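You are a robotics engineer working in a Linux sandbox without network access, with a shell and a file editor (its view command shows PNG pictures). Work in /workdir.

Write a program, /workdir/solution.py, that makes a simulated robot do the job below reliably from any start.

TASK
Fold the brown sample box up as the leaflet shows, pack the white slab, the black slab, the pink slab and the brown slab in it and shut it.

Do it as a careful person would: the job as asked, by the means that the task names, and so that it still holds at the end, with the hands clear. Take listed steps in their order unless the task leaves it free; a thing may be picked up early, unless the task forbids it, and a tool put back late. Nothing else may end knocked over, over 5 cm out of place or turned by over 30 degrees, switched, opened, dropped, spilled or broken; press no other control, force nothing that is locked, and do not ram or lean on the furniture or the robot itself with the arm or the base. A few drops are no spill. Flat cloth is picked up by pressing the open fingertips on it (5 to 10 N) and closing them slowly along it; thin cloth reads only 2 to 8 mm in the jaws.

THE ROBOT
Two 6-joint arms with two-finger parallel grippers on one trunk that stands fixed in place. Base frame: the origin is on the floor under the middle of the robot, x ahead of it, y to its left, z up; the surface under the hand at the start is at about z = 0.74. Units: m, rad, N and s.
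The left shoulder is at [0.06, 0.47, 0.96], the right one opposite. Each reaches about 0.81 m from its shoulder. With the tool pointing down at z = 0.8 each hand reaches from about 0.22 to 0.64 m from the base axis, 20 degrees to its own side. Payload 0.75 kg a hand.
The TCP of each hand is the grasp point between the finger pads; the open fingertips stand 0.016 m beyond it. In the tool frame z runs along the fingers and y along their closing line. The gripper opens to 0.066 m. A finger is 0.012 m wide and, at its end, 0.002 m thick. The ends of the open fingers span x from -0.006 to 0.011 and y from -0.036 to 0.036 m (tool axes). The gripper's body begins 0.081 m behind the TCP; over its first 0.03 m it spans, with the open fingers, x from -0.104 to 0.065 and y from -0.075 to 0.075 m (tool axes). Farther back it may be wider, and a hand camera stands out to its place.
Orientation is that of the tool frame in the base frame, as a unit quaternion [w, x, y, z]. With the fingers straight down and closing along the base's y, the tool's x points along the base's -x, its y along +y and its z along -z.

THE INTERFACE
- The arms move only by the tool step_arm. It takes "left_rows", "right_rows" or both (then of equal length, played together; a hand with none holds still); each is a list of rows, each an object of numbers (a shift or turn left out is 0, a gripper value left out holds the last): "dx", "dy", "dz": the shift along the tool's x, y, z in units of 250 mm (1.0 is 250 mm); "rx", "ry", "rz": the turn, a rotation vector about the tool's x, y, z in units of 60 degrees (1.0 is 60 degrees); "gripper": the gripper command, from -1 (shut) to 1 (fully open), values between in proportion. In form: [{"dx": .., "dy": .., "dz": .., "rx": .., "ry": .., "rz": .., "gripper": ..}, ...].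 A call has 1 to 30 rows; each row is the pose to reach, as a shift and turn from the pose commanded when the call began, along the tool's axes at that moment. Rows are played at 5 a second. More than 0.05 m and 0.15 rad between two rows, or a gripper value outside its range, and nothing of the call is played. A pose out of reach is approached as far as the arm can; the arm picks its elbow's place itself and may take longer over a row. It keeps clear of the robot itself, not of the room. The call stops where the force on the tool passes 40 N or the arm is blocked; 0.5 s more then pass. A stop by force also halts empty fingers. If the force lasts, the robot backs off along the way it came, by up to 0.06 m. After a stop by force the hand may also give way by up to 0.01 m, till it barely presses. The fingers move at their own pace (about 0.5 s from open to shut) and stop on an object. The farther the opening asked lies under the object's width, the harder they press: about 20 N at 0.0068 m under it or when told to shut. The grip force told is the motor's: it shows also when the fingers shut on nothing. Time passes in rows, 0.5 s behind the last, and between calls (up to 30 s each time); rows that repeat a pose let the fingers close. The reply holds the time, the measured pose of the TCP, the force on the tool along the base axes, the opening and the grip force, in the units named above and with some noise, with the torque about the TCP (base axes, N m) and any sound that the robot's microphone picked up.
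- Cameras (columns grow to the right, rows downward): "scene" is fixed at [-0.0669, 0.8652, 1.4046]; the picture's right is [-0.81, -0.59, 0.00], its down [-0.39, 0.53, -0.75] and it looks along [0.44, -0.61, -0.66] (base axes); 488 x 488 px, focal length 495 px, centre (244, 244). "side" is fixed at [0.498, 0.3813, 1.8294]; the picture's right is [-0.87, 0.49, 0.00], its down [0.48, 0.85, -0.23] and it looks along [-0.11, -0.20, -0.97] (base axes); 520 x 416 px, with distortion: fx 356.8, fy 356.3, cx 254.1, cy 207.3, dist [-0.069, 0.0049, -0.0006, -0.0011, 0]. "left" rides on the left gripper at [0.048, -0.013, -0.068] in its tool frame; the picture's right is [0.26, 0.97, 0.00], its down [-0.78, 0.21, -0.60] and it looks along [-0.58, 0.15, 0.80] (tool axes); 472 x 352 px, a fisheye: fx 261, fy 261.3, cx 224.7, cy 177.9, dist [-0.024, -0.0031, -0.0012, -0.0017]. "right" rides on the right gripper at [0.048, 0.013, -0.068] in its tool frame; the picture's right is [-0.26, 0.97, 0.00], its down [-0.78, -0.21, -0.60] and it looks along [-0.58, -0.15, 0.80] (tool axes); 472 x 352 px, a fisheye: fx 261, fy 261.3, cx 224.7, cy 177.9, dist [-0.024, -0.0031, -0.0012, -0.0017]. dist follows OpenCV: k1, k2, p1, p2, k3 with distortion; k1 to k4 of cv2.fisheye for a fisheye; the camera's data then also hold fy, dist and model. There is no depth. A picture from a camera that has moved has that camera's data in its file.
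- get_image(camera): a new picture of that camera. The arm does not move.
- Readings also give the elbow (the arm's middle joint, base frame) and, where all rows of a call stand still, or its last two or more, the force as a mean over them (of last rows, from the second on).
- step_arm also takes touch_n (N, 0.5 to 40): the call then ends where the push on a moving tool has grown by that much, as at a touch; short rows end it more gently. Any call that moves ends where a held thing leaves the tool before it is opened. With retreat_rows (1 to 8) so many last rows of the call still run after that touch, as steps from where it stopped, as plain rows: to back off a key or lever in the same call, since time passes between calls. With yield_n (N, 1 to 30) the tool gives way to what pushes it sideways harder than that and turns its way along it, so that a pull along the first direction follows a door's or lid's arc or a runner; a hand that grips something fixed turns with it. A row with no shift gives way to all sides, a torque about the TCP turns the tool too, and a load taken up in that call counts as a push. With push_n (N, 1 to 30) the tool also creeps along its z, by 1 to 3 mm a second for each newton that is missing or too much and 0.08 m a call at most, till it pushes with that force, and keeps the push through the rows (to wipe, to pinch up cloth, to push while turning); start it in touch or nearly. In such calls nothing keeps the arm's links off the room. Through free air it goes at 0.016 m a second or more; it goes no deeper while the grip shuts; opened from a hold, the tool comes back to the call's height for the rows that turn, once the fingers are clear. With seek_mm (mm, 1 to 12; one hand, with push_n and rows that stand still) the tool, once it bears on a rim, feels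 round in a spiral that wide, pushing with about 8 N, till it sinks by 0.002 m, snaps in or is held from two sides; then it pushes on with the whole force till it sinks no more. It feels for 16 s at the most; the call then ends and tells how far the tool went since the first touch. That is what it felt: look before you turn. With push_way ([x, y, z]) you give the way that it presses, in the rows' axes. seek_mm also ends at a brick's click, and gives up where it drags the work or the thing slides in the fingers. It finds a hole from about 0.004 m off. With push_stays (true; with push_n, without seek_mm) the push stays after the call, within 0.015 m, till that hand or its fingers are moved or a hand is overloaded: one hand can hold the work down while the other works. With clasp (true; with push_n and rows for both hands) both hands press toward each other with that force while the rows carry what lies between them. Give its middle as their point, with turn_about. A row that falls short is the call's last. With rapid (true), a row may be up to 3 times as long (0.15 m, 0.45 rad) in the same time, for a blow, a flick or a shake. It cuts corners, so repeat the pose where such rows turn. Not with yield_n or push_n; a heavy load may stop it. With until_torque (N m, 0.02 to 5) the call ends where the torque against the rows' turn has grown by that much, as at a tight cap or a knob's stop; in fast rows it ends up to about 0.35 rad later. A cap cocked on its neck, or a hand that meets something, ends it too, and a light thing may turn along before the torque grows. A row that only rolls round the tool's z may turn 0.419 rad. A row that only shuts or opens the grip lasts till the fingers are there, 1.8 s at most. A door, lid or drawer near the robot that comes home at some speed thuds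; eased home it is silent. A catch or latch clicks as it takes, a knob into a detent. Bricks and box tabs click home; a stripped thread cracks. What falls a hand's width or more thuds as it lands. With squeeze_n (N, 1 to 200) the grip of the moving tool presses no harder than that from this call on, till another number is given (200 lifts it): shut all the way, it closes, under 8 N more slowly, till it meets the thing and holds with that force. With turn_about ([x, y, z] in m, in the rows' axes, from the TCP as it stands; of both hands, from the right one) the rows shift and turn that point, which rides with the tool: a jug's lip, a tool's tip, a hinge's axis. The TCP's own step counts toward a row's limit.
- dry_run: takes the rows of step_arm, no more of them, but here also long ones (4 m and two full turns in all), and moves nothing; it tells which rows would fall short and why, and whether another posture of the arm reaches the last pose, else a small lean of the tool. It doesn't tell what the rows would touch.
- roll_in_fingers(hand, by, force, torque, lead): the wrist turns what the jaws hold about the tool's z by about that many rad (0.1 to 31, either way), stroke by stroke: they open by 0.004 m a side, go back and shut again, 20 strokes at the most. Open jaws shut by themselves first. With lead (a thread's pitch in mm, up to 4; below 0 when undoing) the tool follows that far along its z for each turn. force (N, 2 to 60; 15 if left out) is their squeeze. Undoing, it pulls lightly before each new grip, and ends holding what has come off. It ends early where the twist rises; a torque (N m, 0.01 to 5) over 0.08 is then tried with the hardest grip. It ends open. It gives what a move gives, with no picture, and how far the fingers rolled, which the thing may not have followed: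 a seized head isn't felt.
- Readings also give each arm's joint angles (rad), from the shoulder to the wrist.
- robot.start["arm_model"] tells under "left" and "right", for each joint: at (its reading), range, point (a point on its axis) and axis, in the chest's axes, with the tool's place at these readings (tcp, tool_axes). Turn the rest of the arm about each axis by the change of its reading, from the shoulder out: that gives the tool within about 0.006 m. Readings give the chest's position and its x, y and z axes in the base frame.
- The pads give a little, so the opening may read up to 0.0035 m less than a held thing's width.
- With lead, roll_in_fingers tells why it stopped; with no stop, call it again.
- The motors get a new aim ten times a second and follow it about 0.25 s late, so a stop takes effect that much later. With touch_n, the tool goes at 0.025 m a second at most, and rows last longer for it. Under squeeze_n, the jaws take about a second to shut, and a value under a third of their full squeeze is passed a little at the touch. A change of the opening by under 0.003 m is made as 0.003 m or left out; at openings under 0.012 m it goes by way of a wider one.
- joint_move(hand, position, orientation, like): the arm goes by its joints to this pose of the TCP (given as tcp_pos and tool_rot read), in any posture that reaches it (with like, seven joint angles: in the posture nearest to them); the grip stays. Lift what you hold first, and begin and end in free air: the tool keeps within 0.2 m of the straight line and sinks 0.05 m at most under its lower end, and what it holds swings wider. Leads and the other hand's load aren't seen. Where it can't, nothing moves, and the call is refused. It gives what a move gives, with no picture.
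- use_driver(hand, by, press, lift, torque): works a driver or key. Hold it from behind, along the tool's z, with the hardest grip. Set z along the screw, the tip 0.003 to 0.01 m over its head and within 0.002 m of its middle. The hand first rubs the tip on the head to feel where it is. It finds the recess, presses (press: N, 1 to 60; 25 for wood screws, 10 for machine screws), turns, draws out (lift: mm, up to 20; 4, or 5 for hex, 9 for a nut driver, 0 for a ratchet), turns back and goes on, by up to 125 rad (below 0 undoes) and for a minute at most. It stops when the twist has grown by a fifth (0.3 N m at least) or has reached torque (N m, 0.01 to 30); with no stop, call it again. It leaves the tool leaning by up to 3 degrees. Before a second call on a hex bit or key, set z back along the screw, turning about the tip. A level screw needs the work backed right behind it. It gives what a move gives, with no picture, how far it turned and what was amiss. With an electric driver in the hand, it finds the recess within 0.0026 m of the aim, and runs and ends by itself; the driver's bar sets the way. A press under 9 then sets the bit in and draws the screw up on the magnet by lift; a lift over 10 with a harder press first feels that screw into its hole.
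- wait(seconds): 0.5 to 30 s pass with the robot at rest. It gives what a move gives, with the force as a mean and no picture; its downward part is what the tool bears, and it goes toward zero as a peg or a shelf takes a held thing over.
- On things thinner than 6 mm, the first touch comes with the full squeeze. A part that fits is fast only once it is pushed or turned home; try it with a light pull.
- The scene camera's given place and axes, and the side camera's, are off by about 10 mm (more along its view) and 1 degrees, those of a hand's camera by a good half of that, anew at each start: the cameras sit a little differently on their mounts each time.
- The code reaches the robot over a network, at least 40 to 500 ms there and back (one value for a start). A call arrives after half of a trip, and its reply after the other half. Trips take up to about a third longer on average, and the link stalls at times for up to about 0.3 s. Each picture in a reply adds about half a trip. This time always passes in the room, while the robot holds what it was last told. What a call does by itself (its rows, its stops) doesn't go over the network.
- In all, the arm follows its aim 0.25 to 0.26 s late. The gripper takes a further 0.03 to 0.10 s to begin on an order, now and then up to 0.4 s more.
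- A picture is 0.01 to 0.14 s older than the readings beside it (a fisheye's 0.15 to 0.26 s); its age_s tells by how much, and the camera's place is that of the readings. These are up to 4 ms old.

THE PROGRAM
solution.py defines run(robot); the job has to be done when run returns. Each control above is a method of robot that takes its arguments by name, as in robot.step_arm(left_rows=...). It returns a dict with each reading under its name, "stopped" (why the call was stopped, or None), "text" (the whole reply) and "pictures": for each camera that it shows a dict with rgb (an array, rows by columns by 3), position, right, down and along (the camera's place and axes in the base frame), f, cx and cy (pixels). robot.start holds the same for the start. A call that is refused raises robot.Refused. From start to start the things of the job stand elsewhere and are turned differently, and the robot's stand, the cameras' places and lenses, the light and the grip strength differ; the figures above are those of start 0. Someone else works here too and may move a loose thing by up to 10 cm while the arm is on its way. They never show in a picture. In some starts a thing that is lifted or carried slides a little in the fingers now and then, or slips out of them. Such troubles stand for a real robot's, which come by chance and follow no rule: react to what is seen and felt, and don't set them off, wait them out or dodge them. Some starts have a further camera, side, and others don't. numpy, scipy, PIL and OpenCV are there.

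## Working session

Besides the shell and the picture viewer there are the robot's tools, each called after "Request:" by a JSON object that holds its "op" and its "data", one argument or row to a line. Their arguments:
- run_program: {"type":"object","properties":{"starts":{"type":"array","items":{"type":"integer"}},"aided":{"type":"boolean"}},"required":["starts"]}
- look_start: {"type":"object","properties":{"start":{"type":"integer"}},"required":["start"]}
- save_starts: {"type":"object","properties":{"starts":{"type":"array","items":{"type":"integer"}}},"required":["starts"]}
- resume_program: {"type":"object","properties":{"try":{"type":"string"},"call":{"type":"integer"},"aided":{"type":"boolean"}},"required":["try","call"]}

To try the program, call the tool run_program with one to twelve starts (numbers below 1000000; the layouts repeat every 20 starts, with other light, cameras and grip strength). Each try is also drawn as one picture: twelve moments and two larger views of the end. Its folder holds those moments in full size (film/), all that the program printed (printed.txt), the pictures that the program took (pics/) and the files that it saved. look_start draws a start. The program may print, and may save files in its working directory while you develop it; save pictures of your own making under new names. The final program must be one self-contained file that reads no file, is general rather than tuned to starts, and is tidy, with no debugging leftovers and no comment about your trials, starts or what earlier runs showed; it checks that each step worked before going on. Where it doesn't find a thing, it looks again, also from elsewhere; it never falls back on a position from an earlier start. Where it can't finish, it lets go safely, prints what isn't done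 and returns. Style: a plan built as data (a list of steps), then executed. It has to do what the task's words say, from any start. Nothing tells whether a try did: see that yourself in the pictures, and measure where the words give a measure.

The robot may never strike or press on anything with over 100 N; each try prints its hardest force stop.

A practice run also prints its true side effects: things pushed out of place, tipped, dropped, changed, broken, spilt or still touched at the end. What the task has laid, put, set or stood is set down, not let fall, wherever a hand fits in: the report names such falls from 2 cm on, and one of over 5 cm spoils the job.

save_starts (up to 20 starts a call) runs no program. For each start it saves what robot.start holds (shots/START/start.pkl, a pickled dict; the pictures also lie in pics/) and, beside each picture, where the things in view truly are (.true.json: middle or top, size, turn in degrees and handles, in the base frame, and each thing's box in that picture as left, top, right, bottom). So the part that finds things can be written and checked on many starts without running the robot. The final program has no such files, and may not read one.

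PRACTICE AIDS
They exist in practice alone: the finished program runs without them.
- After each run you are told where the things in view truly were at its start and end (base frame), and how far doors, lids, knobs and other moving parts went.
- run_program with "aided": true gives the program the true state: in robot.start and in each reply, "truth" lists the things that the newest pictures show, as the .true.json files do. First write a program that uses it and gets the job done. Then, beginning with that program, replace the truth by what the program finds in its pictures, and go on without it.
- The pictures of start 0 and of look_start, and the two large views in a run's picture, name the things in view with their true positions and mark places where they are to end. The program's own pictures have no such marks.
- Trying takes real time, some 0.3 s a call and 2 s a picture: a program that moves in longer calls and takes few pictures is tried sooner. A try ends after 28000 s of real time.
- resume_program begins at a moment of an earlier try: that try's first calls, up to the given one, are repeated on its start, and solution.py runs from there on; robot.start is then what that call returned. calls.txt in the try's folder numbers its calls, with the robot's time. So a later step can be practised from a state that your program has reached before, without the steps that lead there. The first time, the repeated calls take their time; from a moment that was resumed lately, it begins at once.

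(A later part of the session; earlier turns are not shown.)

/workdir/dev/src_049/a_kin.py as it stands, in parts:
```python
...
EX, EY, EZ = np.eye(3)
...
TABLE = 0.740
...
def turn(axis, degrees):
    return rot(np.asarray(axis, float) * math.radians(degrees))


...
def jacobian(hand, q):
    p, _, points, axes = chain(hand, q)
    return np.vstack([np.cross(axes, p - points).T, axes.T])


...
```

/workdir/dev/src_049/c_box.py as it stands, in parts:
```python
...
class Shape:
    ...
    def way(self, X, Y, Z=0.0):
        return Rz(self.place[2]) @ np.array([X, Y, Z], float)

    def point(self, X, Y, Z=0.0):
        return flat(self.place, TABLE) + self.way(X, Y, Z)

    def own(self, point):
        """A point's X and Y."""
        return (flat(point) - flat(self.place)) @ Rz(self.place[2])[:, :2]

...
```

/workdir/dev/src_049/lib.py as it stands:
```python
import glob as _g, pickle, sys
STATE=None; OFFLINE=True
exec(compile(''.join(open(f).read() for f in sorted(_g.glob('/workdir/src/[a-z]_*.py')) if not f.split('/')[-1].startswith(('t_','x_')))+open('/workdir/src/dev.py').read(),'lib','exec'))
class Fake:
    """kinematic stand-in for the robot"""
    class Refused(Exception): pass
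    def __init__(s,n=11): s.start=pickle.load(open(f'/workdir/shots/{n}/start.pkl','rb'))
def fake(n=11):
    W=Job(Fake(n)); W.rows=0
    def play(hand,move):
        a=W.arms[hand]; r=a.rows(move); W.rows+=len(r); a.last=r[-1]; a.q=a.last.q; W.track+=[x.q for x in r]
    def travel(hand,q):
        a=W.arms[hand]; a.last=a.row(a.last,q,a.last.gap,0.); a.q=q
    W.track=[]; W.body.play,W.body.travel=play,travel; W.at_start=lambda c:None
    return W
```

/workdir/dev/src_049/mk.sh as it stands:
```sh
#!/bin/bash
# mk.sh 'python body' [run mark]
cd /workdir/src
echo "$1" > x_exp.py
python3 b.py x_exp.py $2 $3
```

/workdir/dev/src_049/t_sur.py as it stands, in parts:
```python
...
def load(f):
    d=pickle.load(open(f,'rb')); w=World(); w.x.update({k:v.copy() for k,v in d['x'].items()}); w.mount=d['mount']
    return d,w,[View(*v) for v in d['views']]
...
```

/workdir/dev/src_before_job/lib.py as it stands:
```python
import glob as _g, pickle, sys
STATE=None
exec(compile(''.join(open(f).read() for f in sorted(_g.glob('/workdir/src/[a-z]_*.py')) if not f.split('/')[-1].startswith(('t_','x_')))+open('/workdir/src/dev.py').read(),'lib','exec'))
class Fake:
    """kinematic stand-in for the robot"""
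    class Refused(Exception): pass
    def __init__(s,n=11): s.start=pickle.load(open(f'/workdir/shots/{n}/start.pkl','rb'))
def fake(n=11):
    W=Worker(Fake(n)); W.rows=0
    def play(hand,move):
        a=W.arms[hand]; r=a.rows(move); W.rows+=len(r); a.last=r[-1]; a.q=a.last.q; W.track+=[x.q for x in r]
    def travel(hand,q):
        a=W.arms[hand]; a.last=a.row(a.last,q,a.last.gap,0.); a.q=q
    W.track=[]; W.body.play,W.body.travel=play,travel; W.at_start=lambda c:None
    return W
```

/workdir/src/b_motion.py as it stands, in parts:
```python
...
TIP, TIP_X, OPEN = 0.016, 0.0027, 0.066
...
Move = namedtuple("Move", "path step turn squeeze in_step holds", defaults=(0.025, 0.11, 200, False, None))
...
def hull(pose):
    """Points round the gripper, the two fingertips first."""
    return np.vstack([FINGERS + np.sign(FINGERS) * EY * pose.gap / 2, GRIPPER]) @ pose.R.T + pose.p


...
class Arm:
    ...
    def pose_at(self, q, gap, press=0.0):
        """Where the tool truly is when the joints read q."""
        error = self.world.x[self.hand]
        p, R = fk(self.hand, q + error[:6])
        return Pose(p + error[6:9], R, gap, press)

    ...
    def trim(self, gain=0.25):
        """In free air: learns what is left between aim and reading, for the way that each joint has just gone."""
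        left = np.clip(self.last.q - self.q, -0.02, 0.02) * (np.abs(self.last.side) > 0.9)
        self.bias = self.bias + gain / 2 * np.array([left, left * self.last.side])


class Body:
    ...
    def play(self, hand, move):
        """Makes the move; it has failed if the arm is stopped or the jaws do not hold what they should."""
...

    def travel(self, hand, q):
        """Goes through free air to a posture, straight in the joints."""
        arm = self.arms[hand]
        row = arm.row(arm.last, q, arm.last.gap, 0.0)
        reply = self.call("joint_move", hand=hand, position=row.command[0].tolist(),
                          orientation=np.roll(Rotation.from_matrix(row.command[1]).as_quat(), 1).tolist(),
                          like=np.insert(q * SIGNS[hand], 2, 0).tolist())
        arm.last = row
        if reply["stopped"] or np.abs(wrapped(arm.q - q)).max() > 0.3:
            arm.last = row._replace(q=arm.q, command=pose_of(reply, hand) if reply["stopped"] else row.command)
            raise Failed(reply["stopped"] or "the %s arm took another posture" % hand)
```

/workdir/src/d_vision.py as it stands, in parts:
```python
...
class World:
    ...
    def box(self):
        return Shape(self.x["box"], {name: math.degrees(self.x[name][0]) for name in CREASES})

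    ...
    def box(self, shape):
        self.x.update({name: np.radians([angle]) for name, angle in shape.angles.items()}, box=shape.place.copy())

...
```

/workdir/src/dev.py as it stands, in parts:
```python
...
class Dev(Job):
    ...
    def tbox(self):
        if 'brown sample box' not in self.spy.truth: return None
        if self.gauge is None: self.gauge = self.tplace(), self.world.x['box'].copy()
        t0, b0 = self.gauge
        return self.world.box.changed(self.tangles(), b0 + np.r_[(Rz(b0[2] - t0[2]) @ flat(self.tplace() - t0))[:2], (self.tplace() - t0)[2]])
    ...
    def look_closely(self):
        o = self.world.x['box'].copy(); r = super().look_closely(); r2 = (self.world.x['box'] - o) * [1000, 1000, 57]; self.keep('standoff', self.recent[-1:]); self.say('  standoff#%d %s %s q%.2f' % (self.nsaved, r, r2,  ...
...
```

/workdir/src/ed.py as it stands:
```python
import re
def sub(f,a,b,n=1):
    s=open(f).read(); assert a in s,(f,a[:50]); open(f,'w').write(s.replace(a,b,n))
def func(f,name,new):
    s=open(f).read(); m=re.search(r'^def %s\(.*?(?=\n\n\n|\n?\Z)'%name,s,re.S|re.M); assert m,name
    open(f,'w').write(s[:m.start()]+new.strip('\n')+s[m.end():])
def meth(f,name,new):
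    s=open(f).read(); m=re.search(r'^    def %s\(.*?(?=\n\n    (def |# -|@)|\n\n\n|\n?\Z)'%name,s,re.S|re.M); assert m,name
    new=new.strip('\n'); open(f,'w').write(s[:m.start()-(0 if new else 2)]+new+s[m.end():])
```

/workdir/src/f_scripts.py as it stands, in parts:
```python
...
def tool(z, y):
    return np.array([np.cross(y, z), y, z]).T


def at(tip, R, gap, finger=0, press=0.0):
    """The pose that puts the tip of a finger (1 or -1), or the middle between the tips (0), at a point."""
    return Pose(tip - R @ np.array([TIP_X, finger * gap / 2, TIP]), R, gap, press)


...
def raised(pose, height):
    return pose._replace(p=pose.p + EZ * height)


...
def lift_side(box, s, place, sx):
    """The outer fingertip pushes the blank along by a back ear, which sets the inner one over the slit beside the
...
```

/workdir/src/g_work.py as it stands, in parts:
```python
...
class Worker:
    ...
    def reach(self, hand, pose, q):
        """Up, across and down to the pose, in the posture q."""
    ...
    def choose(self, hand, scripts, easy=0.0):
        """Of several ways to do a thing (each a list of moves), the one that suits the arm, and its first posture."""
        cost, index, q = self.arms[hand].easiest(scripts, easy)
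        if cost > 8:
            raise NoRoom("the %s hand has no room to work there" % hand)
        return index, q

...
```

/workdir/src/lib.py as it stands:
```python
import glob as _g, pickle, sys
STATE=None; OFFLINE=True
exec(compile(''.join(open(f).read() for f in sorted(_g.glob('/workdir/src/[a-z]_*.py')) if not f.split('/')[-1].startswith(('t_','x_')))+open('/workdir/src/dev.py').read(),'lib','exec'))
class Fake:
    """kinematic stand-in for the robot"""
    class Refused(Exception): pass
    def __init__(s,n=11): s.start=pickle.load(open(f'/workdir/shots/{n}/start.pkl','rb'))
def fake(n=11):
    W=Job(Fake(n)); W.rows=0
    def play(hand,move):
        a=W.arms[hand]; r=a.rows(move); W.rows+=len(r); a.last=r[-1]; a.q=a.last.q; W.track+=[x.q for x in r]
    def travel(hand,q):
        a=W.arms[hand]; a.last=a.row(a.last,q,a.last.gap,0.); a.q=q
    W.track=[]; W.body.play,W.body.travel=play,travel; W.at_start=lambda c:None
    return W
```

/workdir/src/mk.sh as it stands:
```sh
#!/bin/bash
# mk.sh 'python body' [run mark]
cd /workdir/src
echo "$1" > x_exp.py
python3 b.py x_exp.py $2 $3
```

Request:
{"op": "run_program", "data": {
  "starts": [0,4,7],
  "aided": true
}}

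```text
start 0: the program ran to its end; ended at 1026 s after 600 calls; force stops 4, the hardest at 52 N; side effects: none; picture: runs/051_start0/film.png
truly, at the start (base frame, m): brown sample box middle [0.43, 0.306, 0.741], turned 2.0 degrees; white slab middle [0.488, -0.065, 0.759], turned -152.0 degrees; brown sample box inside top [0.43, 0.307, 0.743], turned 2.0 degrees; black slab middle [0.407, -0.104, 0.759], turned -157.0 degrees; pink slab middle [0.534, -0.159, 0.759], turned -155.0 degrees; brown slab middle [0.453, -0.198, 0.759], turned -150.0 degrees; brown sample box left front ear middle [0.317, 0.18, 0.741], turned to -0.0 degrees (shut 90.0, open 0.0); sample job board middle [0.47, -0.131, 0.744], turned -154.0 degrees; brown sample box wall top middle [0.435, 0.155, 0.741], turned to -0.0 degrees (shut 90.0, open 0.0); brown sample box front wall middle [0.434, 0.184, 0.741], turned to -0.0 degrees (shut 90.0, open 0.0); brown sample box inner wall middle [0.435, 0.126, 0.741], turned to 0.0 degrees (shut 90.0, open 0.0); brown sample box left side middle [0.313, 0.302, 0.741], turned to 0.0 degrees (shut 90.0, open 0.0); brown sample box right front ear middle [0.551, 0.187, 0.741], turned to -0.0 degrees (shut 90.0, open 0.0); brown sample box left back ear middle [0.309, 0.424, 0.741], turned to 0.0 degrees (shut 90.0, open 0.0); brown sample box right side middle [0.547, 0.31, 0.741], turned to 0.0 degrees (shut 90.0, open 0.0); brown sample box back wall middle [0.426, 0.428, 0.741], turned to -0.0 degrees (shut 90.0, open 0.0)
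truly, at the end (base frame, m): brown sample box middle [0.365, 0.369, 0.742], turned -3.0 degrees; white slab middle [0.488, -0.065, 0.759], turned -152.0 degrees; brown sample box inside top [0.365, 0.371, 0.743], turned -3.0 degrees; black slab middle [0.407, -0.104, 0.759], turned -157.0 degrees; pink slab middle [0.534, -0.159, 0.759], turned -155.0 degrees; brown slab middle [0.453, -0.198, 0.759], turned -150.0 degrees; brown sample box right front ear middle [0.432, 0.26, 0.773], turned to 64.1 degrees (shut 90.0, open 0.0); brown sample box inner wall middle [0.358, 0.234, 0.791], turned to 32.9 degrees (shut 90.0, open 0.0); brown sample box wall top middle [0.358, 0.225, 0.765], turned to 56.5 degrees (shut 90.0, open 0.0); brown sample box front wall middle [0.359, 0.249, 0.752], turned to 23.0 degrees (shut 90.0, open 0.0); brown sample box right side middle [0.463, 0.364, 0.766], turned to 76.0 degrees (shut 90.0, open 0.0); brown sample box left front ear middle [0.288, 0.267, 0.773], turned to 65.6 degrees (shut 90.0, open 0.0); brown sample box right back ear middle [0.44, 0.463, 0.773], turned to 80.6 degrees (shut 90.0, open 0.0); brown sample box left side middle [0.267, 0.374, 0.766], turned to 75.8 degrees (shut 90.0, open 0.0); brown sample box left back ear middle [0.299, 0.47, 0.773], turned to 81.0 degrees (shut 90.0, open 0.0); box leaflet middle [0.717, 0.309, 0.873], turned -97.0 degrees
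truly, parts that move: brown sample box left front ear turns from 90 (shut) to 0 (open) degrees: -0 at the start, -1.3 to 127.3 on the way, 65.6 at the end; brown sample box wall top turns from 90 (shut) to 0 (open) degrees: -0 at the start, -0 to 97.4 on the way, 56.5 at the end; brown sample box front wall turns from 90 (shut) to 0 (open) degrees: -0 at the start, -0.1 to 96.7 on the way, 23 at the end; brown sample box inner wall turns from 90 (shut) to 0 (open) degrees: 0 at the start, 0 to 70.5 on the way, 32.9 at the end; brown sample box left side turns from 90 (shut) to 0 (open) degrees: 0 at the start, 0 to 91.5 on the way, 75.8 at the end; brown sample box right front ear turns from 90 (shut) to 0 (open) degrees: -0 at the start, -2.1 to 127.7 on the way, 64.1 at the end; brown sample box left back ear turns from 90 (shut) to 0 (open) degrees: 0 at the start, -1.3 to 159.6 on the way, 81 at the end; brown sample box right side turns from 90 (shut) to 0 (open) degrees: 0 at the start, 0 to 124.7 on the way, 76 at the end
Trouble at 'lift the near side': @122 at 52 N (the readings are from after the stop); the commanded pose is now the measured one
Trouble at 'lift the near side': @142 at 50 N (the readings are from after the stop); the commanded pose is now the measured one
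Trouble at 'lift the near side': @162 at 48 N (the readings are from after the stop); the commanded pose is now the measured one
Trouble at 'lift the near side': @182 at 42 N (the readings are from after the stop); the commanded pose is now the measured one
Trouble at 'raise the front wall': @559 the left hand's jaws stand at 0.0 mm
Trouble at 'raise the front wall': @579 the left hand's jaws stand at 0.0 mm
Trouble at 'raise the front wall': @599 the left hand's jaws stand at 0.0 mm
STOPPED could not raise the front wall
600 calls 1208 s

start 4: the program ran to its end; ended at 1035 s after 594 calls; force stops 3, the hardest at 58 N; side effects: none; picture: runs/051_start4/film.png
truly, at the start (base frame, m): brown sample box middle [0.288, 0.194, 0.741], turned -6.0 degrees; white slab middle [0.42, -0.112, 0.759], turned 173.0 degrees; brown sample box inside top [0.288, 0.196, 0.743], turned -6.0 degrees; black slab middle [0.331, -0.098, 0.759], turned 168.0 degrees; pink slab middle [0.404, -0.216, 0.759], turned 170.0 degrees; brown slab middle [0.315, -0.202, 0.759], turned 175.0 degrees; sample job board middle [0.368, -0.157, 0.744], turned 171.0 degrees; brown sample box front wall middle [0.276, 0.073, 0.741], turned to -0.0 degrees (shut 90.0, open 0.0); brown sample box right front ear middle [0.393, 0.061, 0.741], turned to -0.0 degrees (shut 90.0, open 0.0); brown sample box right side middle [0.405, 0.183, 0.741], turned to 0.0 degrees (shut 90.0, open 0.0); brown sample box wall top middle [0.273, 0.044, 0.741], turned to -0.0 degrees (shut 90.0, open 0.0); brown sample box inner wall middle [0.27, 0.016, 0.741], turned to 0.0 degrees (shut 90.0, open 0.0); brown sample box left front ear middle [0.16, 0.084, 0.741], turned to -0.0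 degrees (shut 90.0, open 0.0); brown sample box left side middle [0.172, 0.206, 0.741], turned to -0.0 degrees (shut 90.0, open 0.0); brown sample box back wall middle [0.3, 0.316, 0.741], turned to -0.0 degrees (shut 90.0, open 0.0); brown sample box right back ear middle [0.417, 0.304, 0.741], turned to 0.0 degrees (shut 90.0, open 0.0)
truly, at the end (base frame, m): brown sample box middle [0.355, 0.342, 0.742], turned -4.0 degrees; white slab middle [0.42, -0.112, 0.759], turned 173.0 degrees; brown sample box inside top [0.355, 0.343, 0.743], turned -4.0 degrees; black slab middle [0.331, -0.098, 0.759], turned 168.0 degrees; pink slab middle [0.404, -0.216, 0.759], turned 170.0 degrees; brown slab middle [0.315, -0.202, 0.759], turned 175.0 degrees; brown sample box right front ear middle [0.434, 0.214, 0.768], turned to 18.0 degrees (shut 90.0, open 0.0); brown sample box right side middle [0.452, 0.334, 0.766], turned to 76.2 degrees (shut 90.0, open 0.0); brown sample box front wall middle [0.346, 0.22, 0.744], turned to 6.3 degrees (shut 90.0, open 0.0); brown sample box wall top middle [0.343, 0.191, 0.748], turned to 0.0 degrees (shut 90.0, open 0.0); brown sample box left front ear middle [0.273, 0.242, 0.774], turned to 63.7 degrees (shut 90.0, open 0.0); brown sample box inner wall middle [0.341, 0.163, 0.751], turned to -0.0 degrees (shut 90.0, open 0.0); brown sample box right back ear middle [0.433, 0.433, 0.773], turned to 81.4 degrees (shut 90.0, open 0.0); brown sample box left side middle [0.256, 0.349, 0.766], turned to 72.4 degrees (shut 90.0, open 0.0); brown sample box left back ear middle [0.291, 0.444, 0.774], turned to 82.1 degrees (shut 90.0, open 0.0); brown sample box back wall middle [0.365, 0.464, 0.742], turned to -0.0 degrees (shut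 90.0, open 0.0)
truly, parts that move: brown sample box front wall turns from 90 (shut) to 0 (open) degrees: -0 at the start, -0 to 32 on the way, 6.3 at the end; brown sample box right front ear turns from 90 (shut) to 0 (open) degrees: -0 at the start, -3.6 to 129.1 on the way, 18 at the end; brown sample box right side turns from 90 (shut) to 0 (open) degrees: 0 at the start, 0 to 124.4 on the way, 76.2 at the end; brown sample box wall top turns from 90 (shut) to 0 (open) degrees: -0 at the start, -0 to -0 on the way, 0 at the end; brown sample box inner wall turns from 90 (shut) to 0 (open) degrees: 0 at the start, 0 to 0 on the way, -0 at the end; brown sample box left front ear turns from 90 (shut) to 0 (open) degrees: -0 at the start, -1.3 to 127.9 on the way, 63.7 at the end; brown sample box left side turns from 90 (shut) to 0 (open) degrees: -0 at the start, -0 to 77.8 on the way, 72.4 at the end; brown sample box back wall turns from 90 (shut) to 0 (open) degrees: -0 at the start, -4.5 to 1 on the way, -0 at the end
Trouble at 'lift the near side': @106 at 51 N (the readings are from after the stop); the commanded pose is now the measured one
Trouble at 'lift the near side': @127 the left hand's jaws stand at 0.0 mm
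Trouble at 'lift the near side': @147 at 58 N (the readings are from after the stop); the commanded pose is now the measured one
Trouble at 'lift the near side': @167 at 54 N (the readings are from after the stop); the commanded pose is now the measured one
Trouble at 'fold the near back ear in': @258 the left hand has no room to work there
Trouble at 'lift the front wall': @593 the left hand has no room to work there
STOPPED could not lift the front wall
594 calls 1179 s

start 7: the program ran to its end; ended at 471 s after 231 calls; force stops 2, the hardest at 40 N; side effects: none; picture: runs/051_start7/film.png
truly, at the start (base frame, m): brown sample box middle [0.316, 0.169, 0.741], turned 10.0 degrees; white slab middle [0.497, -0.215, 0.759], turned 113.0 degrees; brown sample box inside top [0.315, 0.171, 0.743], turned 10.0 degrees; black slab middle [0.465, -0.132, 0.759], turned 108.0 degrees; pink slab middle [0.399, -0.253, 0.759], turned 110.0 degrees; brown slab middle [0.367, -0.17, 0.759], turned 115.0 degrees; brown sample box right side middle [0.431, 0.19, 0.741], turned to 0.0 degrees (shut 90.0, open 0.0); brown sample box right front ear middle [0.453, 0.069, 0.741], turned to -0.0 degrees (shut 90.0, open 0.0); brown sample box front wall middle [0.338, 0.049, 0.741], turned to -0.0 degrees (shut 90.0, open 0.0); brown sample box wall top middle [0.343, 0.02, 0.741], turned to -0.0 degrees (shut 90.0, open 0.0); brown sample box right back ear middle [0.409, 0.31, 0.741], turned to 0.0 degrees (shut 90.0, open 0.0); brown sample box back wall middle [0.294, 0.289, 0.741], turned to -0.0 degrees (shut 90.0, open 0.0); brown sample box inner wall middle [0.348, -0.008, 0.741], turned to 0.0 degrees (shut 90.0, open 0.0); brown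 sample box left side middle [0.201, 0.148, 0.741], turned to 0.0 degrees (shut 90.0, open 0.0); brown sample box left front ear middle [0.223, 0.027, 0.741], turned to -0.0 degrees (shut 90.0, open 0.0); brown sample box left back ear middle [0.179, 0.268, 0.741], turned to 0.0 degrees (shut 90.0, open 0.0)
truly, at the end (base frame, m): brown sample box middle [0.447, 0.326, 0.742], turned -2.0 degrees; white slab middle [0.497, -0.215, 0.759], turned 113.0 degrees; brown sample box inside top [0.447, 0.327, 0.743], turned -2.0 degrees; black slab middle [0.465, -0.132, 0.759], turned 108.0 degrees; pink slab middle [0.399, -0.253, 0.759], turned 110.0 degrees; brown slab middle [0.367, -0.17, 0.759], turned 115.0 degrees; brown sample box right front ear middle [0.539, 0.199, 0.766], turned to -1.3 degrees (shut 90.0, open 0.0); brown sample box right side middle [0.544, 0.321, 0.767], turned to 78.4 degrees (shut 90.0, open 0.0); brown sample box front wall middle [0.442, 0.204, 0.742], turned to 0.2 degrees (shut 90.0, open 0.0); brown sample box wall top middle [0.441, 0.175, 0.742], turned to 0.0 degrees (shut 90.0, open 0.0); brown sample box inner wall middle [0.439, 0.146, 0.742], turned to 0.0 degrees (shut 90.0, open 0.0); brown sample box right back ear middle [0.55, 0.443, 0.766], turned to -1.2 degrees (shut 90.0, open 0.0); box leaflet middle [0.739, 0.15, 0.873], turned -102.0 degrees; brown sample box left front ear middle [0.325, 0.208, 0.742], turned to 0.7 degrees (shut 90.0, open 0.0); brown sample box left side middle [0.33, 0.331, 0.742], turned to 0.0 degrees (shut 90.0, open 0.0); brown sample box back wall middle [0.452, 0.448, 0.742], turned to -0.0 degrees (shut 90.0, open 0.0)
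truly, parts that move: brown sample box right side turns from 90 (shut) to 0 (open) degrees: 0 at the start, 0 to 125.1 on the way, 78.4 at the end; brown sample box right front ear turns from 90 (shut) to 0 (open) degrees: -0 at the start, -1.3 to -0 on the way, -1.3 at the end; brown sample box front wall turns from 90 (shut) to 0 (open) degrees: -0 at the start, -0 to 0.7 on the way, 0.2 at the end; brown sample box wall top turns from 90 (shut) to 0 (open) degrees: -0 at the start, -0 to 0.1 on the way, 0 at the end; brown sample box right back ear turns from 90 (shut) to 0 (open) degrees: 0 at the start, -3.6 to 5 on the way, -1.2 at the end; brown sample box back wall turns from 90 (shut) to 0 (open) degrees: -0 at the start, -1.8 to 0.1 on the way, -0 at the end; brown sample box inner wall turns from 90 (shut) to 0 (open) degrees: 0 at the start, 0 to 0 on the way, 0 at the end; brown sample box left side turns from 90 (shut) to 0 (open) degrees: 0 at the start, 0 to 1.2 on the way, 0 at the end
Trouble at 'lift the far side': @42 ow 7 (left hand): the held thing left the tool; the commanded pose is now the measured one
Trouble at 'lift the near side': @129 the left hand's jaws stand at 0.0 mm
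Trouble at 'lift the near side': @148 at 40 N (the readings are from after the stop); the commanded pose is now the measured one
Trouble at 'lift the near side': @167 at 40 N (the readings are from after the stop); the commanded pose is now the measured one
Trouble at 'lift the near side': @188 the left hand's jaws stand at 0.0 mm
Trouble at 'lift the near side': @209 the left hand's jaws stand at 0.0 mm
Trouble at 'lift the near side': @230 the left hand's jaws stand at 0.0 mm
STOPPED could not lift the near side
231 calls 547 s
```

```bash
cd /workdir/runs; for s in 0 4 7; do echo "### $s"; awk '/^== /{p=($0~/lift the (near|far)/)} p' 051_start$s/log.txt | grep -v -e find -e survey -e FAILED | cut -c1-90 | awk '/^==/{printf "\n%s ",$4; next} /standoff/{printf "%s ",$0; next} {sub(/^  \. /,""); printf "\n      %s",$0}' | sed 's/standoff#[0-9]* //; s/| box/|/' | head -34; done
```

```text
### 0

far   True [-0.5  0.1 -0.1] q0.89 | 430,306 y2  
      e[0 0 0] F[ 5 -3 14] g66.0 | 430,306 y2 
      e[3 0 0] F[12 -4 -2] g65.8 | 400,320 y2 
      e[1 0 0] F[-3  2 -8] g66.0 | 399,320 y2   True [0.6 0.5 0.2] q0.83 | box 399,320 y2  
      e[2 0 2] F[16  0  1] g47.2 | 396,320 y2 BE+=4 
      e[-1  1  1] F[11  0  0] g44.5 | 393,319 y2 BE+=0 
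      e[0 1 1] F[5 0 6] g44.5 | 393,319 y2 t2 S+=48 
      e[ 1  0 -2] F[  7   0 -10] g50.4 | 391,319 y2 S+=20 
near   True [-0.4  0.4  0.1] q0.91 | 423,329 y1  
      e[-4  1  2] F[-21   2  30] g44.2 | 427,329 y1 
      e[0 0 0] F[-13   0  22] g27.3 | 432,329 y1 
      e[2 1 3] F[-2  0 -8] g37.1 | 436,327 y0 
near   True [-0.7  0.2 -0. ] q0.93 | 436,327 y0  
      e[-4  0  2] F[-20   1  26] g44.5 | 439,327 y0 
      e[0 0 0] F[4 0 3] g24.2 | 441,327 y0 
      e[2 1 2] F[-3 -1 -8] g34.2 | 441,327 y0 
near   True [-0.5 -0.3 -0.2] q0.92 | 441,327 y0  
      e[-3  0  2] F[-19   1  26] g44.5 | 446,326 y-1 
      e[0 0 0] F[-2 -1  6] g2.0 | 448,326 y-1 
      e[4 0 0] F[-4  0 -8] g19.9 | 450,326 y-1 
near   True [-1.5  0.6 -0.1] q0.76 | 450,326 y-1  
      e[-2  0  2] F[-19   2  24] g44.5 | 455,325 y-1 
      e[0 0 0] F[2 0 6] g40.8 | 464,323 y-2 
      e[2 1 4] F[-3  1 -9] g51.0 | 466,323 y-2 
near   True [-0.5  0.2 -0.2] q0.87 | 466,323 y-2  
      e[-3  0  2] F[-16   2  20] g45.2 | 471,323 y-2 
      e[-2  0  1] F[-15   1  18] g44.1 | 471,323 y-2 
      e[2 0 1] F[-14   0   5] g43.8 | 472,322 y-2 t1 S-=50 
      e[-1 -1 -1] F[-16   1   4] g49.8 | 472,322 y-2 S-=20 ### 4

far   True [-0.8  0.3 -0.1] q0.87 | 288,194 y-6  
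      e[3 0 3] F[13 -4  2] g47.4 | 286,194 y-6 BE+=3 
      e[2 1 2] F[12 -4  0] g44.4 | 285,194 y-5 
      e[ 1 -2 -1] F[ 6 -2  6] g44.4 | 284,192 y-5 t2 S+=50 BE+=-2 
      e[ 2 -1  0] F[  6  -4 -14] g50.3 | 284,192 y-5 S+=21 
near   True [-0.8 -0.2 -0.1] q0.89 | 414,324 y-1  
      e[-2  0  2] F[-23   1  30] g44.8 | 420,323 y0 
      e[0 0 0] F[1 0 0] g11.5 | 423,323 y0 
      e[1 0 1] F[ -3   1 -11] g21.5 | 422,323 y0 
near   True [-1.6 -0.4 -0.1] q0.90 | 422,323 y0  
      e[-3  0  2] F[-20   1  25] g45.1 | 426,323 y-1 
      e[-2  0  2] F[-14   0  29] g40.0 | 428,322 y-1 
      e[ 1  0 -1] F[-13   0   5] g0.0 | 426,323 y0 
      e[-1  0 -1] F[-15   1   6] g20.0 | 426,323 y0 
near   True [-1.  -0.3 -0.1] q0.91 | 426,323 y0  
      e[-2  0  2] F[-20   2  25] g44.8 | 431,323 y0 
      e[0 0 0] F[ 6 -3 -2] g2.2 | 442,319 y-2 
      e[3 1 2] F[ -3   2 -11] g19.6 | 436,321 y-1 
near   True [-0.8 -0.1  0. ] q0.89 | 436,321 y-1  
      e[-3  0  2] F[-20   0  26] g45.1 | 441,320 y-1 
      e[0 0 0] F[2 0 1] g40.0 | 438,321 y-1 
      e[0 1 1] F[ -1  -1 -10] g50.0 | 438,321 y-1 
near   True [-0.6 -0.6 -0.1] q0.88 | 438,321 y-1  
      e[-3  0  0] F[-12  -1  10] g47.4 | 444,321 y-1 
      e[-2  0  0] F[-6 -1 15] g44.4 | 444,321 y-1 
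      e[1 0 0] F[-12   0   6] g44.4 | 447,320 y-1 t2 S-=49 
      e[-1  0  1] F[-16  -1   4] g50.3 | 447,320 y-1 S-=20 ### 7

far   True [ 0.6  0.  -0.1] q0.89 | 316,169 y10  
      e[2 1 2] F[12 -3  2] g47.0 | 313,168 y11 
      e[1 1 1] F[ 4 -1  0] g44.5 | 311,168 y10 
      e[0 0 0] F[-2  0  0] g0.0 | 314,168 y10 
      e[ 4 -3  5] F[11 -6 -7] g19.9 | 314,168 y10 
far   True [ 0.5 -0.2 -0.1] q0.86 | 314,168 y10  
      e[2 1 2] F[14 -4  1] g47.0 | 312,167 y10 BE+=5 
      e[2 0 2] F[ 8 -2  0] g44.5 | 310,167 y10 
      e[0 0 0] F[ 5 -4  4] g44.3 | 307,166 y10 t2 S+=48 BE+=-4 
      e[ 1 -1  1] F[ 6 -7 -9] g50.4 | 292,162 y12 S+=21 BE+=1 
near   True [ 0.2 -0.5 -0. ] q0.86 | 423,330 y-1  
      e[-3  0  2] F[-19   0  24] g45.6 | 428,329 y-1 
      e[-2  0  2] F[-14   0  26] g41.6 | 428,329 y-1 
      e[0 0 1] F[-14   0   4] g0.0 | 429,329 y-1 
      e[-1 -1 -1] F[-15   0   5] g19.9 | 429,329 y-1 
near   True [-0.5 -0.  -0.1] q0.88 | 429,329 y-1  
      e[0 0 0] F[ 3  0 10] g47.5 | 429,329 y-1 
      e[3 1 3] F[ 4  0 -8] g57.3 | 429,329 y-1 
near   True [-0.4 -0.6 -0.2] q0.87 | 429,329 y-1  
      e[0 0 0] F[ 4  0 10] g47.7 | 429,329 y-1 
      e[6 1 3] F[11 -1 -7] g57.5 | 429,329 y-1 
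near   True [-0.3  0.  -0.1] q0.87 | 429,329 y-1  
      e[-2  1  2] F[-20   1  28] g44.9 | 435,328 y-2 
      e[-1  1  2] F[-17   0  27] g41.6 | 435,328 y-2 
      e[0 0 0] F[-14   2   5] g0.0 | 435,328 y-2 
      e[-1  0  0] F[-15   0   4] g19.9 | 435,328 y-2 
near   True [-0.2 -0.6 -0.2] q0.88 | 435,328 y-2  
      e[-3  0  2] F[-20   1  26] g45.6 | 441,327 y-2 
      e[-2  0  2] F[-15   0  23] g41.4 | 441,327 y-2 
      e[0 0 0] F[-14   0   5] g0.0 | 441,327 y-2 
      e[-1  0  0] F[-15   1   4] g19.9 | 441,327 y-2 
near   True [ 0.1 -1.  -0.1] q0.89 | 441,327 y-2  
      e[-3  0  2] F[-19   0  26] g45.6 | 446,326 y-2 
```

```bash
cd /workdir/runs; awk '/== lift the front wall/{p=1} p{print} /== fold the inner/{q=1} q&&/survey/{exit}' 051_start0/log.txt | grep -v standoff | cut -c1-130; echo; awk '/== lift the front wall/{p++} p>=1&&p<=2' 051_start4/log.txt | grep -v standoff | cut -c1-130
```

```text
== lift the front wall (mark 312, 679 s)
  . e[1 2 0] F[5 0 4] g25.1 | box 377,335 y5 
  . e[ 1  2 -1] F[ 8 -1  8] g2.1 | box 378,335 y5 
  . e[1 0 1] F[15 -4 -4] g2.1 | box 365,344 y-1 
  . e[-1 -1 -2] F[-4  0 -6] g20.2 | box 364,344 y-1 
  survey#37 q0.94  d[0 1 0]  | box 364,344 y-1 
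  . e[-2  0  2] F[ 1 -4  4] g25.1 | box 364,344 y-1 
  . e[-1  0  1] F[0 0 6] g2.1 | box 364,344 y-1 
  . e[ 1 -2  0] F[-3 10 16] g2.3 | box 359,311 y3 t53 S+=70 FE-=86 FE+=74 F=53 B=-3 
  . e[ 0 -1  0] F[-8  9  4] g2.1 | box 355,351 y3 FE-=64 FE+=64 F=23 B=-0 
  . e[ 1 -2  1] F[ 8 -8 -6] g2.0 | box 357,356 y3 
  . e[-1  0 -1] F[-1  2 -8] g20.0 | box 357,357 y2 
  survey#39 q0.94 F22 d[-1  1  1]  | box 357,357 y2 
== raise the front wall (mark 348, 738 s)
  . e[-1 -4  3] F[ 10 -18  -6] g35.9 | box 357,357 y2 
  . e[-1  0 -1] F[ 10 -15  -8] g2.6 | box 356,362 y2 t1 S-=75 F=32 R=6 
  . e[-1  0 -2] F[10 -8 -4] g3.5 | box 356,382 y2 t1 S-=68 FE-=76 FE+=77 F=60 R=14 I=7 
  . e[1 2 0] F[-9 13  4] g2.6 | box 356,365 y3 t2 FE-=64 FE+=64 F=39 R=6 I=3 
  . e[ 0  1 -1] F[  9 -12  -7] g2.6 | box 363,356 y-2 t2 
  . e[ 2  0 -1] F[-11  15   2] g19.6 | box 363,356 y-2 F=26 R=1 
  survey#41 q0.92 F25 d[0 1 0]  | box 363,356 y-2 
== raise the front wall (mark 367, 779 s)
  . e[ 0 -4  3] F[  8 -17  -3] g34.5 | box 363,356 y-2 
  . e[-1  0 -1] F[  7 -11  -6] g3.1 | box 362,359 y-2 F=36 
  . e[-1 -2  1] F[ 8 -8  1] g3.5 | box 363,364 y-2 FE-=83 FE+=84 F=76 R=9 
  . e[ 1 -1  0] F[-9 12  4] g2.3 | box 362,357 y-1 FE-=68 FE+=69 F=47 R=2 
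  . e[1 0 0] F[-9 11  4] g2.3 | box 363,353 y-2 
  . e[2 0 0] F[-9 16  1] g20.4 | box 363,353 y-2 FE-=64 FE+=64 F=35 
  survey#43 q0.91 F35 d[0 1 0]  | box 363,353 y-2 
== raise the front wall (mark 386, 823 s)
  . e[ 0 -1  1] F[ 10 -13  -8] g23.8 | box 363,353 y-2 
  . e[ 1 -2  0] F[  8 -11  -7] g2.2 | box 364,352 y-2 F=40 
  . e[ 2 -2  3] F[ 9 -6  0] g3.1 | box 365,355 y-2 FE-=106 FE+=109 F=97 
  . e[1 0 1] F[-8 12  6] g2.1 | box 364,354 y-2 FE-=68 FE+=70 F=49 
  . e[2 1 1] F[-8 12  6] g2.1 | box 364,353 y-2 
  . e[ 0 -1 -2] F[-10  14   2] g20.2 | box 364,353 y-2 F=46 
  survey#45 q0.92 F47 d[0 0 0] FE+-4 | box 364,353 y-2 
== fold the wall top over (mark 405, 858 s)
  . e[ 1 -4  1] F[ 3 -6  2] g20.0 | box 364,353 y-2 
  . e[ 1 -3  1] F[-1 -1  4] g2.1 | box 364,353 y-2 FE-=65 FE+=66 
  . e[ 1 -3  4] F[ 8 -7 -2] g2.2 | box 364,356 y-2 FE-=85 FE+=85 F=80 R=9 I=9 
  . e[ 3 -1  3] F[-8  1 15] g2.7 | box 364,356 y-2 FE-=102 FE+=99 R=59 I=16 
  . e[ 0  0 -1] F[-9  8  3] g2.1 | box 359,357 y-1 S+=73 FE-=66 FE+=68 F=41 R=37 I=7 
  . e[ 1 -1 -2] F[-2  2 -8] g20.2 | box 360,358 y-1 R=28 I=3 
  survey#47 q0.92 R39 F43 d[-1  0  0] R+11 I-13 | box 360,358 y-1 
== fold the inner wall down (mark 424, 901 s)
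  . e[ 0 -3  0] F[ 3 -4  4] g23.8 | box 360,358 y-1 
  . e[ 0 -3 -1] F[-2  1  4] g2.0 | box 359,357 y-1 
  . e[2 0 3] F[-7  0 13] g2.3 | box 361,360 y-2 S-=72 FE-=108 FE+=105 F=82 R=60 I=17 
  . e[1 1 2] F[5 3 2] g16.5 | box 361,360 y-2 F=87 I=14 
  . e[2 2 4] F[-9 11 20] g33.5 | box 361,360 y-2 S-=84 S+=85 FE-=122 FE+=117 F=92 R=73 
  . e[3 2 0] F[-8 11 16] g11.4 | box 360,361 y-2 S-=92 S+=90 FE-=115 FE+=106 R=86 I=11 
  . e[ 1  1 -1] F[5 0 9] g12.9 | box 359,361 y-2 FE-=102 FE+=90 F=88 R=90 
  . e[-1  3 -2] F[-3  3 -6] g58.0 | box 358,360 y-3 FE-=89 R=93 
  . e[-1  1 -4] F[-9  6  0] g30.9 | box 357,358 y-2 R=97 I=45 
  . e[ 5 -3  7] F[-5  4  7] g26.4 | box 361,355 y-1 I=54 
  . e[ 4 -2  6] F[-10  10   4] g18.7 | box 360,352 y-1 t1 I=64 
  . e[ 5 -1 10] F[ 4 -3 13] g22.1 | box 361,350 y-1 F=90 R=90 I=70 
  . e[ 5 -5  9] F[ 2 -4 19] g25.0 | box 361,351 y-1 
  . e[ 3 -3  3] F[ -2   0 -10] g41.9 | box 362,350 y-1 t8 S-=89 F=87 R=81 I=58 
  survey#49 q0.19 F68 R100 I16 d[ 18 -97  42] F+20 R+43 I-21 S+-12 FE+-10 S--7 FE--6 BE-+5 | box 347,450 y-44 S-=76 S+=80 FE-=75 F

== lift the front wall (mark 314, 703 s)
  . e[1 1 1] F[5 0 6] g25.5 | box 368,326 y4 
  . e[0 1 1] F[ 8 -3 10] g1.9 | box 369,326 y4 
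  . e[ 0 -1  1] F[17 -5 -6] g1.9 | box 355,339 y-3 
  . e[-1  0  0] F[-3  0 -8] g20.0 | box 355,340 y-3 
  survey#37 q0.95  d[-1  0 -1]  | box 355,340 y-3 
  . e[-1 -1  0] F[ 3 -3  6] g25.5 | box 355,340 y-3 
  . e[-1 -1  0] F[-6  2  5] g1.9 | box 355,340 y-3 
  . e[ 1 -1  0] F[-12  16  13] g2.2 | box 441,354 y-46 t33 S+=54 FE+=48 F=31 B=-4 
  . e[0 0 0] F[-13   9   3] g2.2 | box 440,375 y-43 t1 S+=82 FE+=30 F=7 B=1 
  . e[3 1 0] F[16 -8 -4] g2.2 | box 440,374 y-42 t1 
  . e[ 0  0 -1] F[-2  2 -9] g20.0 | box 440,374 y-43 FE+=50 
  survey#39 q0.26 F70 d[-79 -29  37] F+63 S+-5 FE++24 FE--8 | box 440,374 y-43 
  find#40 [-5.1 -5.3 -0.4] | box 440,374 y-43 
  survey#41 q0.93 F9 d[ 0 -1  0] FE++8 | box 440,374 y-43 
== lift the front wall (mark 363, 791 s)
  . e[ 0 -2  1] F[ 4 -3  4] g25.5 | box 440,374 y-43 
  . e[-1 -1 -1] F[-6  2  4] g1.9 | box 439,375 y-43 S+=77 
  . e[0 0 0] F[17 -6 -6] g1.9 | box 356,343 y-5 t1 
  . e[-1 -1 -1] F[-3  0 -9] g20.0 | box 356,344 y-4 
  survey#43 q0.95  d[ 0 -1 -1]  | box 356,344 y-4 
  . e[0 0 0] F[ 4 -3  5] g25.5 | box 356,344 y-4 
  . e[0 1 0] F[ 2 -1  6] g1.9 | box 356,344 y-4 
  . e[ 1  0 -1] F[-13  18  14] g2.2 | box 442,358 y-47 t32 S+=52 F=31 B=-3 
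  . e[1 0 1] F[-13  10   3] g1.9 | box 439,375 y-43 t1 S+=81 FE+=18 F=5 B=1 
  . e[2 1 1] F[-5  6  3] g1.9 | box 438,374 y-42 t1 
  . e[0 0 0] F[-2  2 -9] g20.0 | box 437,373 y-42 FE+=42 F=8 
  survey#45 q0.26 F71 d[-78 -27  37] F+62 S+-10 FE++12 | box 437,373 y-42 
  find#46 [-2.1 -4.2 -1.4] | box 437,373 y-42 
  survey#47 q0.94 F11 d[ 0 -1 -1]  | box 437,373 y-42 
```

```bash
cd /workdir
cd src; cat > t_joint3.py <<'E'
from lib import *
import glob
for run in sorted(glob.glob('../runs/05[01]_*/joints.pkl')):
    L=pickle.load(open(run,'rb')); out=[]
    for a,b in zip(L,L[1:]):
        if b[1]=='in' and a[1]!='in' and b[0]=='left' and ('top over' in b[2] or 'raise the front' in b[2]) and len(out)<3:
            q,side,bias,m=b[3],b[4],b[6],b[7]; J=jacobian('left',q)[:3]
            out.append('%s err %s side %s stand %s sides %s'%(b[2][:9],((m-q)*1000).round().astype(int),side.round().astype(int),((a[7]-a[3])*1000).round().astype(int),a[4].round().astype(int)))
    print(run[8:19]); print('\n'.join(out))
print(q.round(2), bias*1000)
E
python3 t_joint3.py
```

```text
050_start11
raise the err [-1 -1  3  0 -6 -3] side [-1  1  1 -1 -1  1] stand [-2  0  2  3  3 -2] sides [ 1  1  1 -1 -1  1]
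raise the err [-2 -7 -3 -1  1  0] side [ 1 -1  1  1 -1 -1] stand [-1  3 -1  5  3  4] sides [-1  1  0 -1 -1 -1]
fold the  err [-3 -2  2 -1 -3  4] side [ 1 -1  1  1 -1 -1] stand [-2 -4  3  0  1  3] sides [-1  1  1 -1 -1 -1]
050_start2/
fold the  err [-2 -2  5  0 -5 -4] side [ 1 -1  1  1 -1 -1] stand [  0   5 -10   3   4   4] sides [-1  1 -1 -1 -1 -1]
raise the err [ 1 -2  3  2 -3 -4] side [ 1  1  1  1 -1 -1] stand [ 1 -2  0  2  0  4] sides [ 1  1  1  1 -1  0]
raise the err [-7 -8 -7 -5  1 -1] side [ 1 -1  1  1 -1 -1] stand [-1  7 -9  3  1  2] sides [-1  1 -1 -1 -1 -1]
050_start4/

050_start7/
raise the err [ 2 -1 -2  3  4 -4] side [-1  1  1 -1 -1  1] stand [-1 -2 -2  3  7 -6] sides [ 1  1  1 -1 -1  1]
raise the err [-5 -8  2 -2  0 -1] side [ 1 -1  1  1 -1 -1] stand [ 1 -4  6  0 -5 -4] sides [-1  1  1 -1 -1 -1]
fold the  err [-3 -5 -4  1  5  3] side [ 1 -1  1  1 -1 -1] stand [-1 -4  9  0 -4  3] sides [-1  1  1 -1 -1 -1]
051_start0/
raise the err [-6 -8 -3 -5 -1  3] side [ 1 -1  1  1 -1 -1] stand [ 0  2 -5  4 10  4] sides [-1  1  0 -1 -1 -1]
raise the err [ -4 -10   0  -4  -4   4] side [ 1 -1  1  1 -1 -1] stand [ 0  1 -9 -1 10  4] sides [-1  1  1 -1 -1 -1]
raise the err [-1 -3 -2 -2  1  4] side [ 1 -1  1  1 -1 -1] stand [ -1  -8  15   2 -12  -4] sides [-1  1  1 -1 -1 -1]
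051_start4/

051_start7/

[-0.9  0.9  1.4  0.5  1.5 -1. ] [[-0.1  1.5 -1.7  0.2 -0.4 -0.3]
 [-1.2 -1.1 -0.5 -1.2 -0.7  0.2]]
```

```bash
cd /workdir/src; grep -h "lift the near side" ../runs/051_start[047]/log.txt | awk '{print $7}' | tr '\n' ' '; python3 - <<'E'
from ed import *
sub('b_motion.py','''    def travel(self, hand, q):''','''    def home_in(self, hand):
        """In free air: corrects the command till the readings show the fingertips at their aim."""
        arm = self.arms[hand]
        aim = arm.aim
        for _ in range(4):
            if np.linalg.norm(hull(arm.pose_at(arm.q, aim.gap))[:2] - hull(aim)[:2], axis=1).max() < 0.001:
                break
            arm.trim(0.9)
            arm.last = arm.last._replace(q=arm.q)
            self.play(hand, Move([aim]))

    def travel(self, hand, q):''')
E
cat > body_probe.txt <<'E'
def run(robot):
    W=Dev(robot); A=W.arms['left']; box=W.world.box; sx=-1 if box.angles['side+']>60 else 1
    moves=[lift_side(box,s,None,sx)[0] for s in (1,-1)]; i,q=W.choose('left',moves); s=(1,-1)[i]; gap=.054
    def inner(X,z,press=0,lean=-3,Y=.122): return at(W.world.box.point(sx*X,Y,z),turn(box.way(0,sx),lean)@tool(-EZ,s*box.way(sx,0)),gap,-s,press)
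    def rep(tag):
        p=A.pose_at(A.q,A.gap); tip=p.p+p.R@np.array([TIP_X,-s*A.gap/2,TIP]); X=W.world.box.own(tip)[0]*sx; t=W.tbox()
        return '%s X%.1f z%.1f F%s g%.1f b%.0f'%(tag,X*1000,(tip[2]-TABLE)*1000,np.round(W.body.reply['left_wrist_force'])[[0,2]].astype(int),A.gap*1000,(t.place[0]-box.place[0])*1000*sx)
    W.reach('left',inner(.093,.02),q); W.look_closely()
    for X in (.080,.089,.091,.092,.093,.094,.095,.097):
        n=W.spy.n; W.body.play('left',Move([raised(A.aim._replace(press=0),.012),inner(X,.012),inner(X,.007)],step=.004)); a=rep('air'); W.body.home_in('left'); b=rep('homed %d'%(W.spy.n-n-1))
        W.body.play('left',Move([inner(X,.003 if X<.085 else 0),inner(X,.003 if X<.085 else 0,3)],step=.002)); c=rep('down')
        if X<.085:
            for f in (6,12): W.body.play('left',Move([inner(X,.003,f)]*2)); c+=' | '+rep('p%d'%f)
        print('%.0f: %s | %s | %s'%(X*1000,' '.join(a.split()[:3]),' '.join(b.split()[:4]),c))
    W.body.play('left',Move([raised(A.aim._replace(press=0),.03)]))
E
./mk.sh "$(cat body_probe.txt)" 051_start4 21
```

```text
102, 122, 142, 162, 182, 86, 106, 127, 147, 167, 108, 129, 148, 167, 188, 209, 051_start4 call 21
```

Request:
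{"op": "resume_program", "data": {
  "try": "051_start4",
  "call": 21,
  "aided": true
}}

```text
start 4: the program ran to its end; ended at 80 s after 45 calls; force stops 0; side effects: none; picture: runs/052_start4/film.png
truly, at the start (base frame, m): brown sample box middle [0.288, 0.194, 0.741], turned -6.0 degrees; white slab middle [0.42, -0.112, 0.759], turned 173.0 degrees; brown sample box inside top [0.288, 0.196, 0.743], turned -6.0 degrees; black slab middle [0.331, -0.098, 0.759], turned 168.0 degrees; pink slab middle [0.404, -0.216, 0.759], turned 170.0 degrees; brown slab middle [0.315, -0.202, 0.759], turned 175.0 degrees; sample job board middle [0.368, -0.157, 0.744], turned 171.0 degrees; brown sample box front wall middle [0.276, 0.073, 0.741], turned to -0.0 degrees (shut 90.0, open 0.0); brown sample box right front ear middle [0.393, 0.061, 0.741], turned to -0.0 degrees (shut 90.0, open 0.0); brown sample box right side middle [0.405, 0.183, 0.741], turned to 0.0 degrees (shut 90.0, open 0.0); brown sample box wall top middle [0.273, 0.044, 0.741], turned to -0.0 degrees (shut 90.0, open 0.0); brown sample box inner wall middle [0.27, 0.016, 0.741], turned to 0.0 degrees (shut 90.0, open 0.0); brown sample box left front ear middle [0.16, 0.084, 0.741], turned to -0.0 degrees (shut 90.0, open 0.0); brown sample box left side middle [0.172, 0.206, 0.741], turned to -0.0 degrees (shut 90.0, open 0.0); brown sample box back wall middle [0.3, 0.316, 0.741], turned to -0.0 degrees (shut 90.0, open 0.0); brown sample box right back ear middle [0.417, 0.304, 0.741], turned to 0.0 degrees (shut 90.0, open 0.0)
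truly, at the end (base frame, m): brown sample box middle [0.288, 0.194, 0.742], turned -6.0 degrees; white slab middle [0.42, -0.112, 0.759], turned 173.0 degrees; brown sample box inside top [0.288, 0.196, 0.743], turned -6.0 degrees; black slab middle [0.331, -0.098, 0.759], turned 168.0 degrees; pink slab middle [0.404, -0.216, 0.759], turned 170.0 degrees; brown slab middle [0.315, -0.202, 0.759], turned 175.0 degrees; brown sample box right back ear middle [0.416, 0.304, 0.742], turned to 0.0 degrees (shut 90.0, open 0.0); brown sample box right side middle [0.405, 0.183, 0.742], turned to 0.0 degrees (shut 90.0, open 0.0); brown sample box back wall middle [0.3, 0.316, 0.741], turned to -0.0 degrees (shut 90.0, open 0.0); brown sample box right lid wing middle [0.418, 0.425, 0.742], turned to 0.0 degrees (shut 90.0, open 0.0); brown sample box lid middle [0.311, 0.432, 0.741], turned to 0.0 degrees (shut 90.0, open 0.0); brown sample box left back ear middle [0.183, 0.327, 0.742], turned to 0.0 degrees (shut 90.0, open 0.0); brown sample box right front ear middle [0.392, 0.061, 0.742], turned to -0.0 degrees (shut 90.0, open 0.0); brown sample box left lid wing middle [0.205, 0.446, 0.741], turned to 0.0 degrees (shut 90.0, open 0.0); brown sample box lid flap middle [0.322, 0.544, 0.741], turned to -0.0 degrees (shut 90.0, open 0.0); brown sample box left side middle [0.171, 0.206, 0.741], turned to -0.0 degrees (shut 90.0, open 0.0)
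truly, parts that move: brown sample box front wall turns from 90 (shut) to 0 (open) degrees: -0 at the start, -0 to -0 on the way, -0 at the end; brown sample box right front ear turns from 90 (shut) to 0 (open) degrees: -0 at the start, -0 to -0 on the way, -0 at the end; brown sample box right side turns from 90 (shut) to 0 (open) degrees: 0 at the start, 0 to 0 on the way, 0 at the end; brown sample box wall top turns from 90 (shut) to 0 (open) degrees: -0 at the start, -0 to -0 on the way, -0 at the end; brown sample box inner wall turns from 90 (shut) to 0 (open) degrees: 0 at the start, 0 to 0 on the way, 0 at the end; brown sample box left front ear turns from 90 (shut) to 0 (open) degrees: -0 at the start, -0 to -0 on the way, -0 at the end; brown sample box left side turns from 90 (shut) to 0 (open) degrees: -0 at the start, -0 to -0 on the way, -0 at the end; brown sample box back wall turns from 90 (shut) to 0 (open) degrees: -0 at the start, -0 to -0 on the way, -0 at the end
80: air X81.3 z8.7 | homed 3 X79.4 z7.2 | down X79.2 z3.1 F[-5  9] g54.0 b0 | p6 X79.2 z3.1 F[-4 13] g54.0 b0 | p12 X79.2 z3.1 F[-8 19] g54.0 b0
89: air X87.4 z6.4 | homed 1 X88.7 z6.9 | down X88.6 z3.4 F[-9 18] g54.8 b0
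91: air X91.8 z8.0 | homed 4 X90.4 z6.6 | down X92.6 z2.9 F[ 0 17] g54.0 b1
92: air X92.7 z7.1 | homed 4 X93.1 z7.9 | down X94.4 z3.2 F[-11  15] g54.8 b1
93: air X94.3 z7.0 | homed 4 X92.0 z6.7 | down X95.3 z0.7 F[-6  7] g53.6 b1
94: air X95.0 z8.6 | homed 2 X94.2 z6.7 | down X95.3 z3.1 F[-6 12] g54.0 b0
95: air X95.9 z8.7 | homed 4 X95.6 z9.2 | down X95.2 z3.0 F[-4 12] g54.0 b0
97: air X94.9 z6.1 | homed 1 X96.5 z6.7 | down X97.1 z3.5 F[-7 17] g54.8 b0
```

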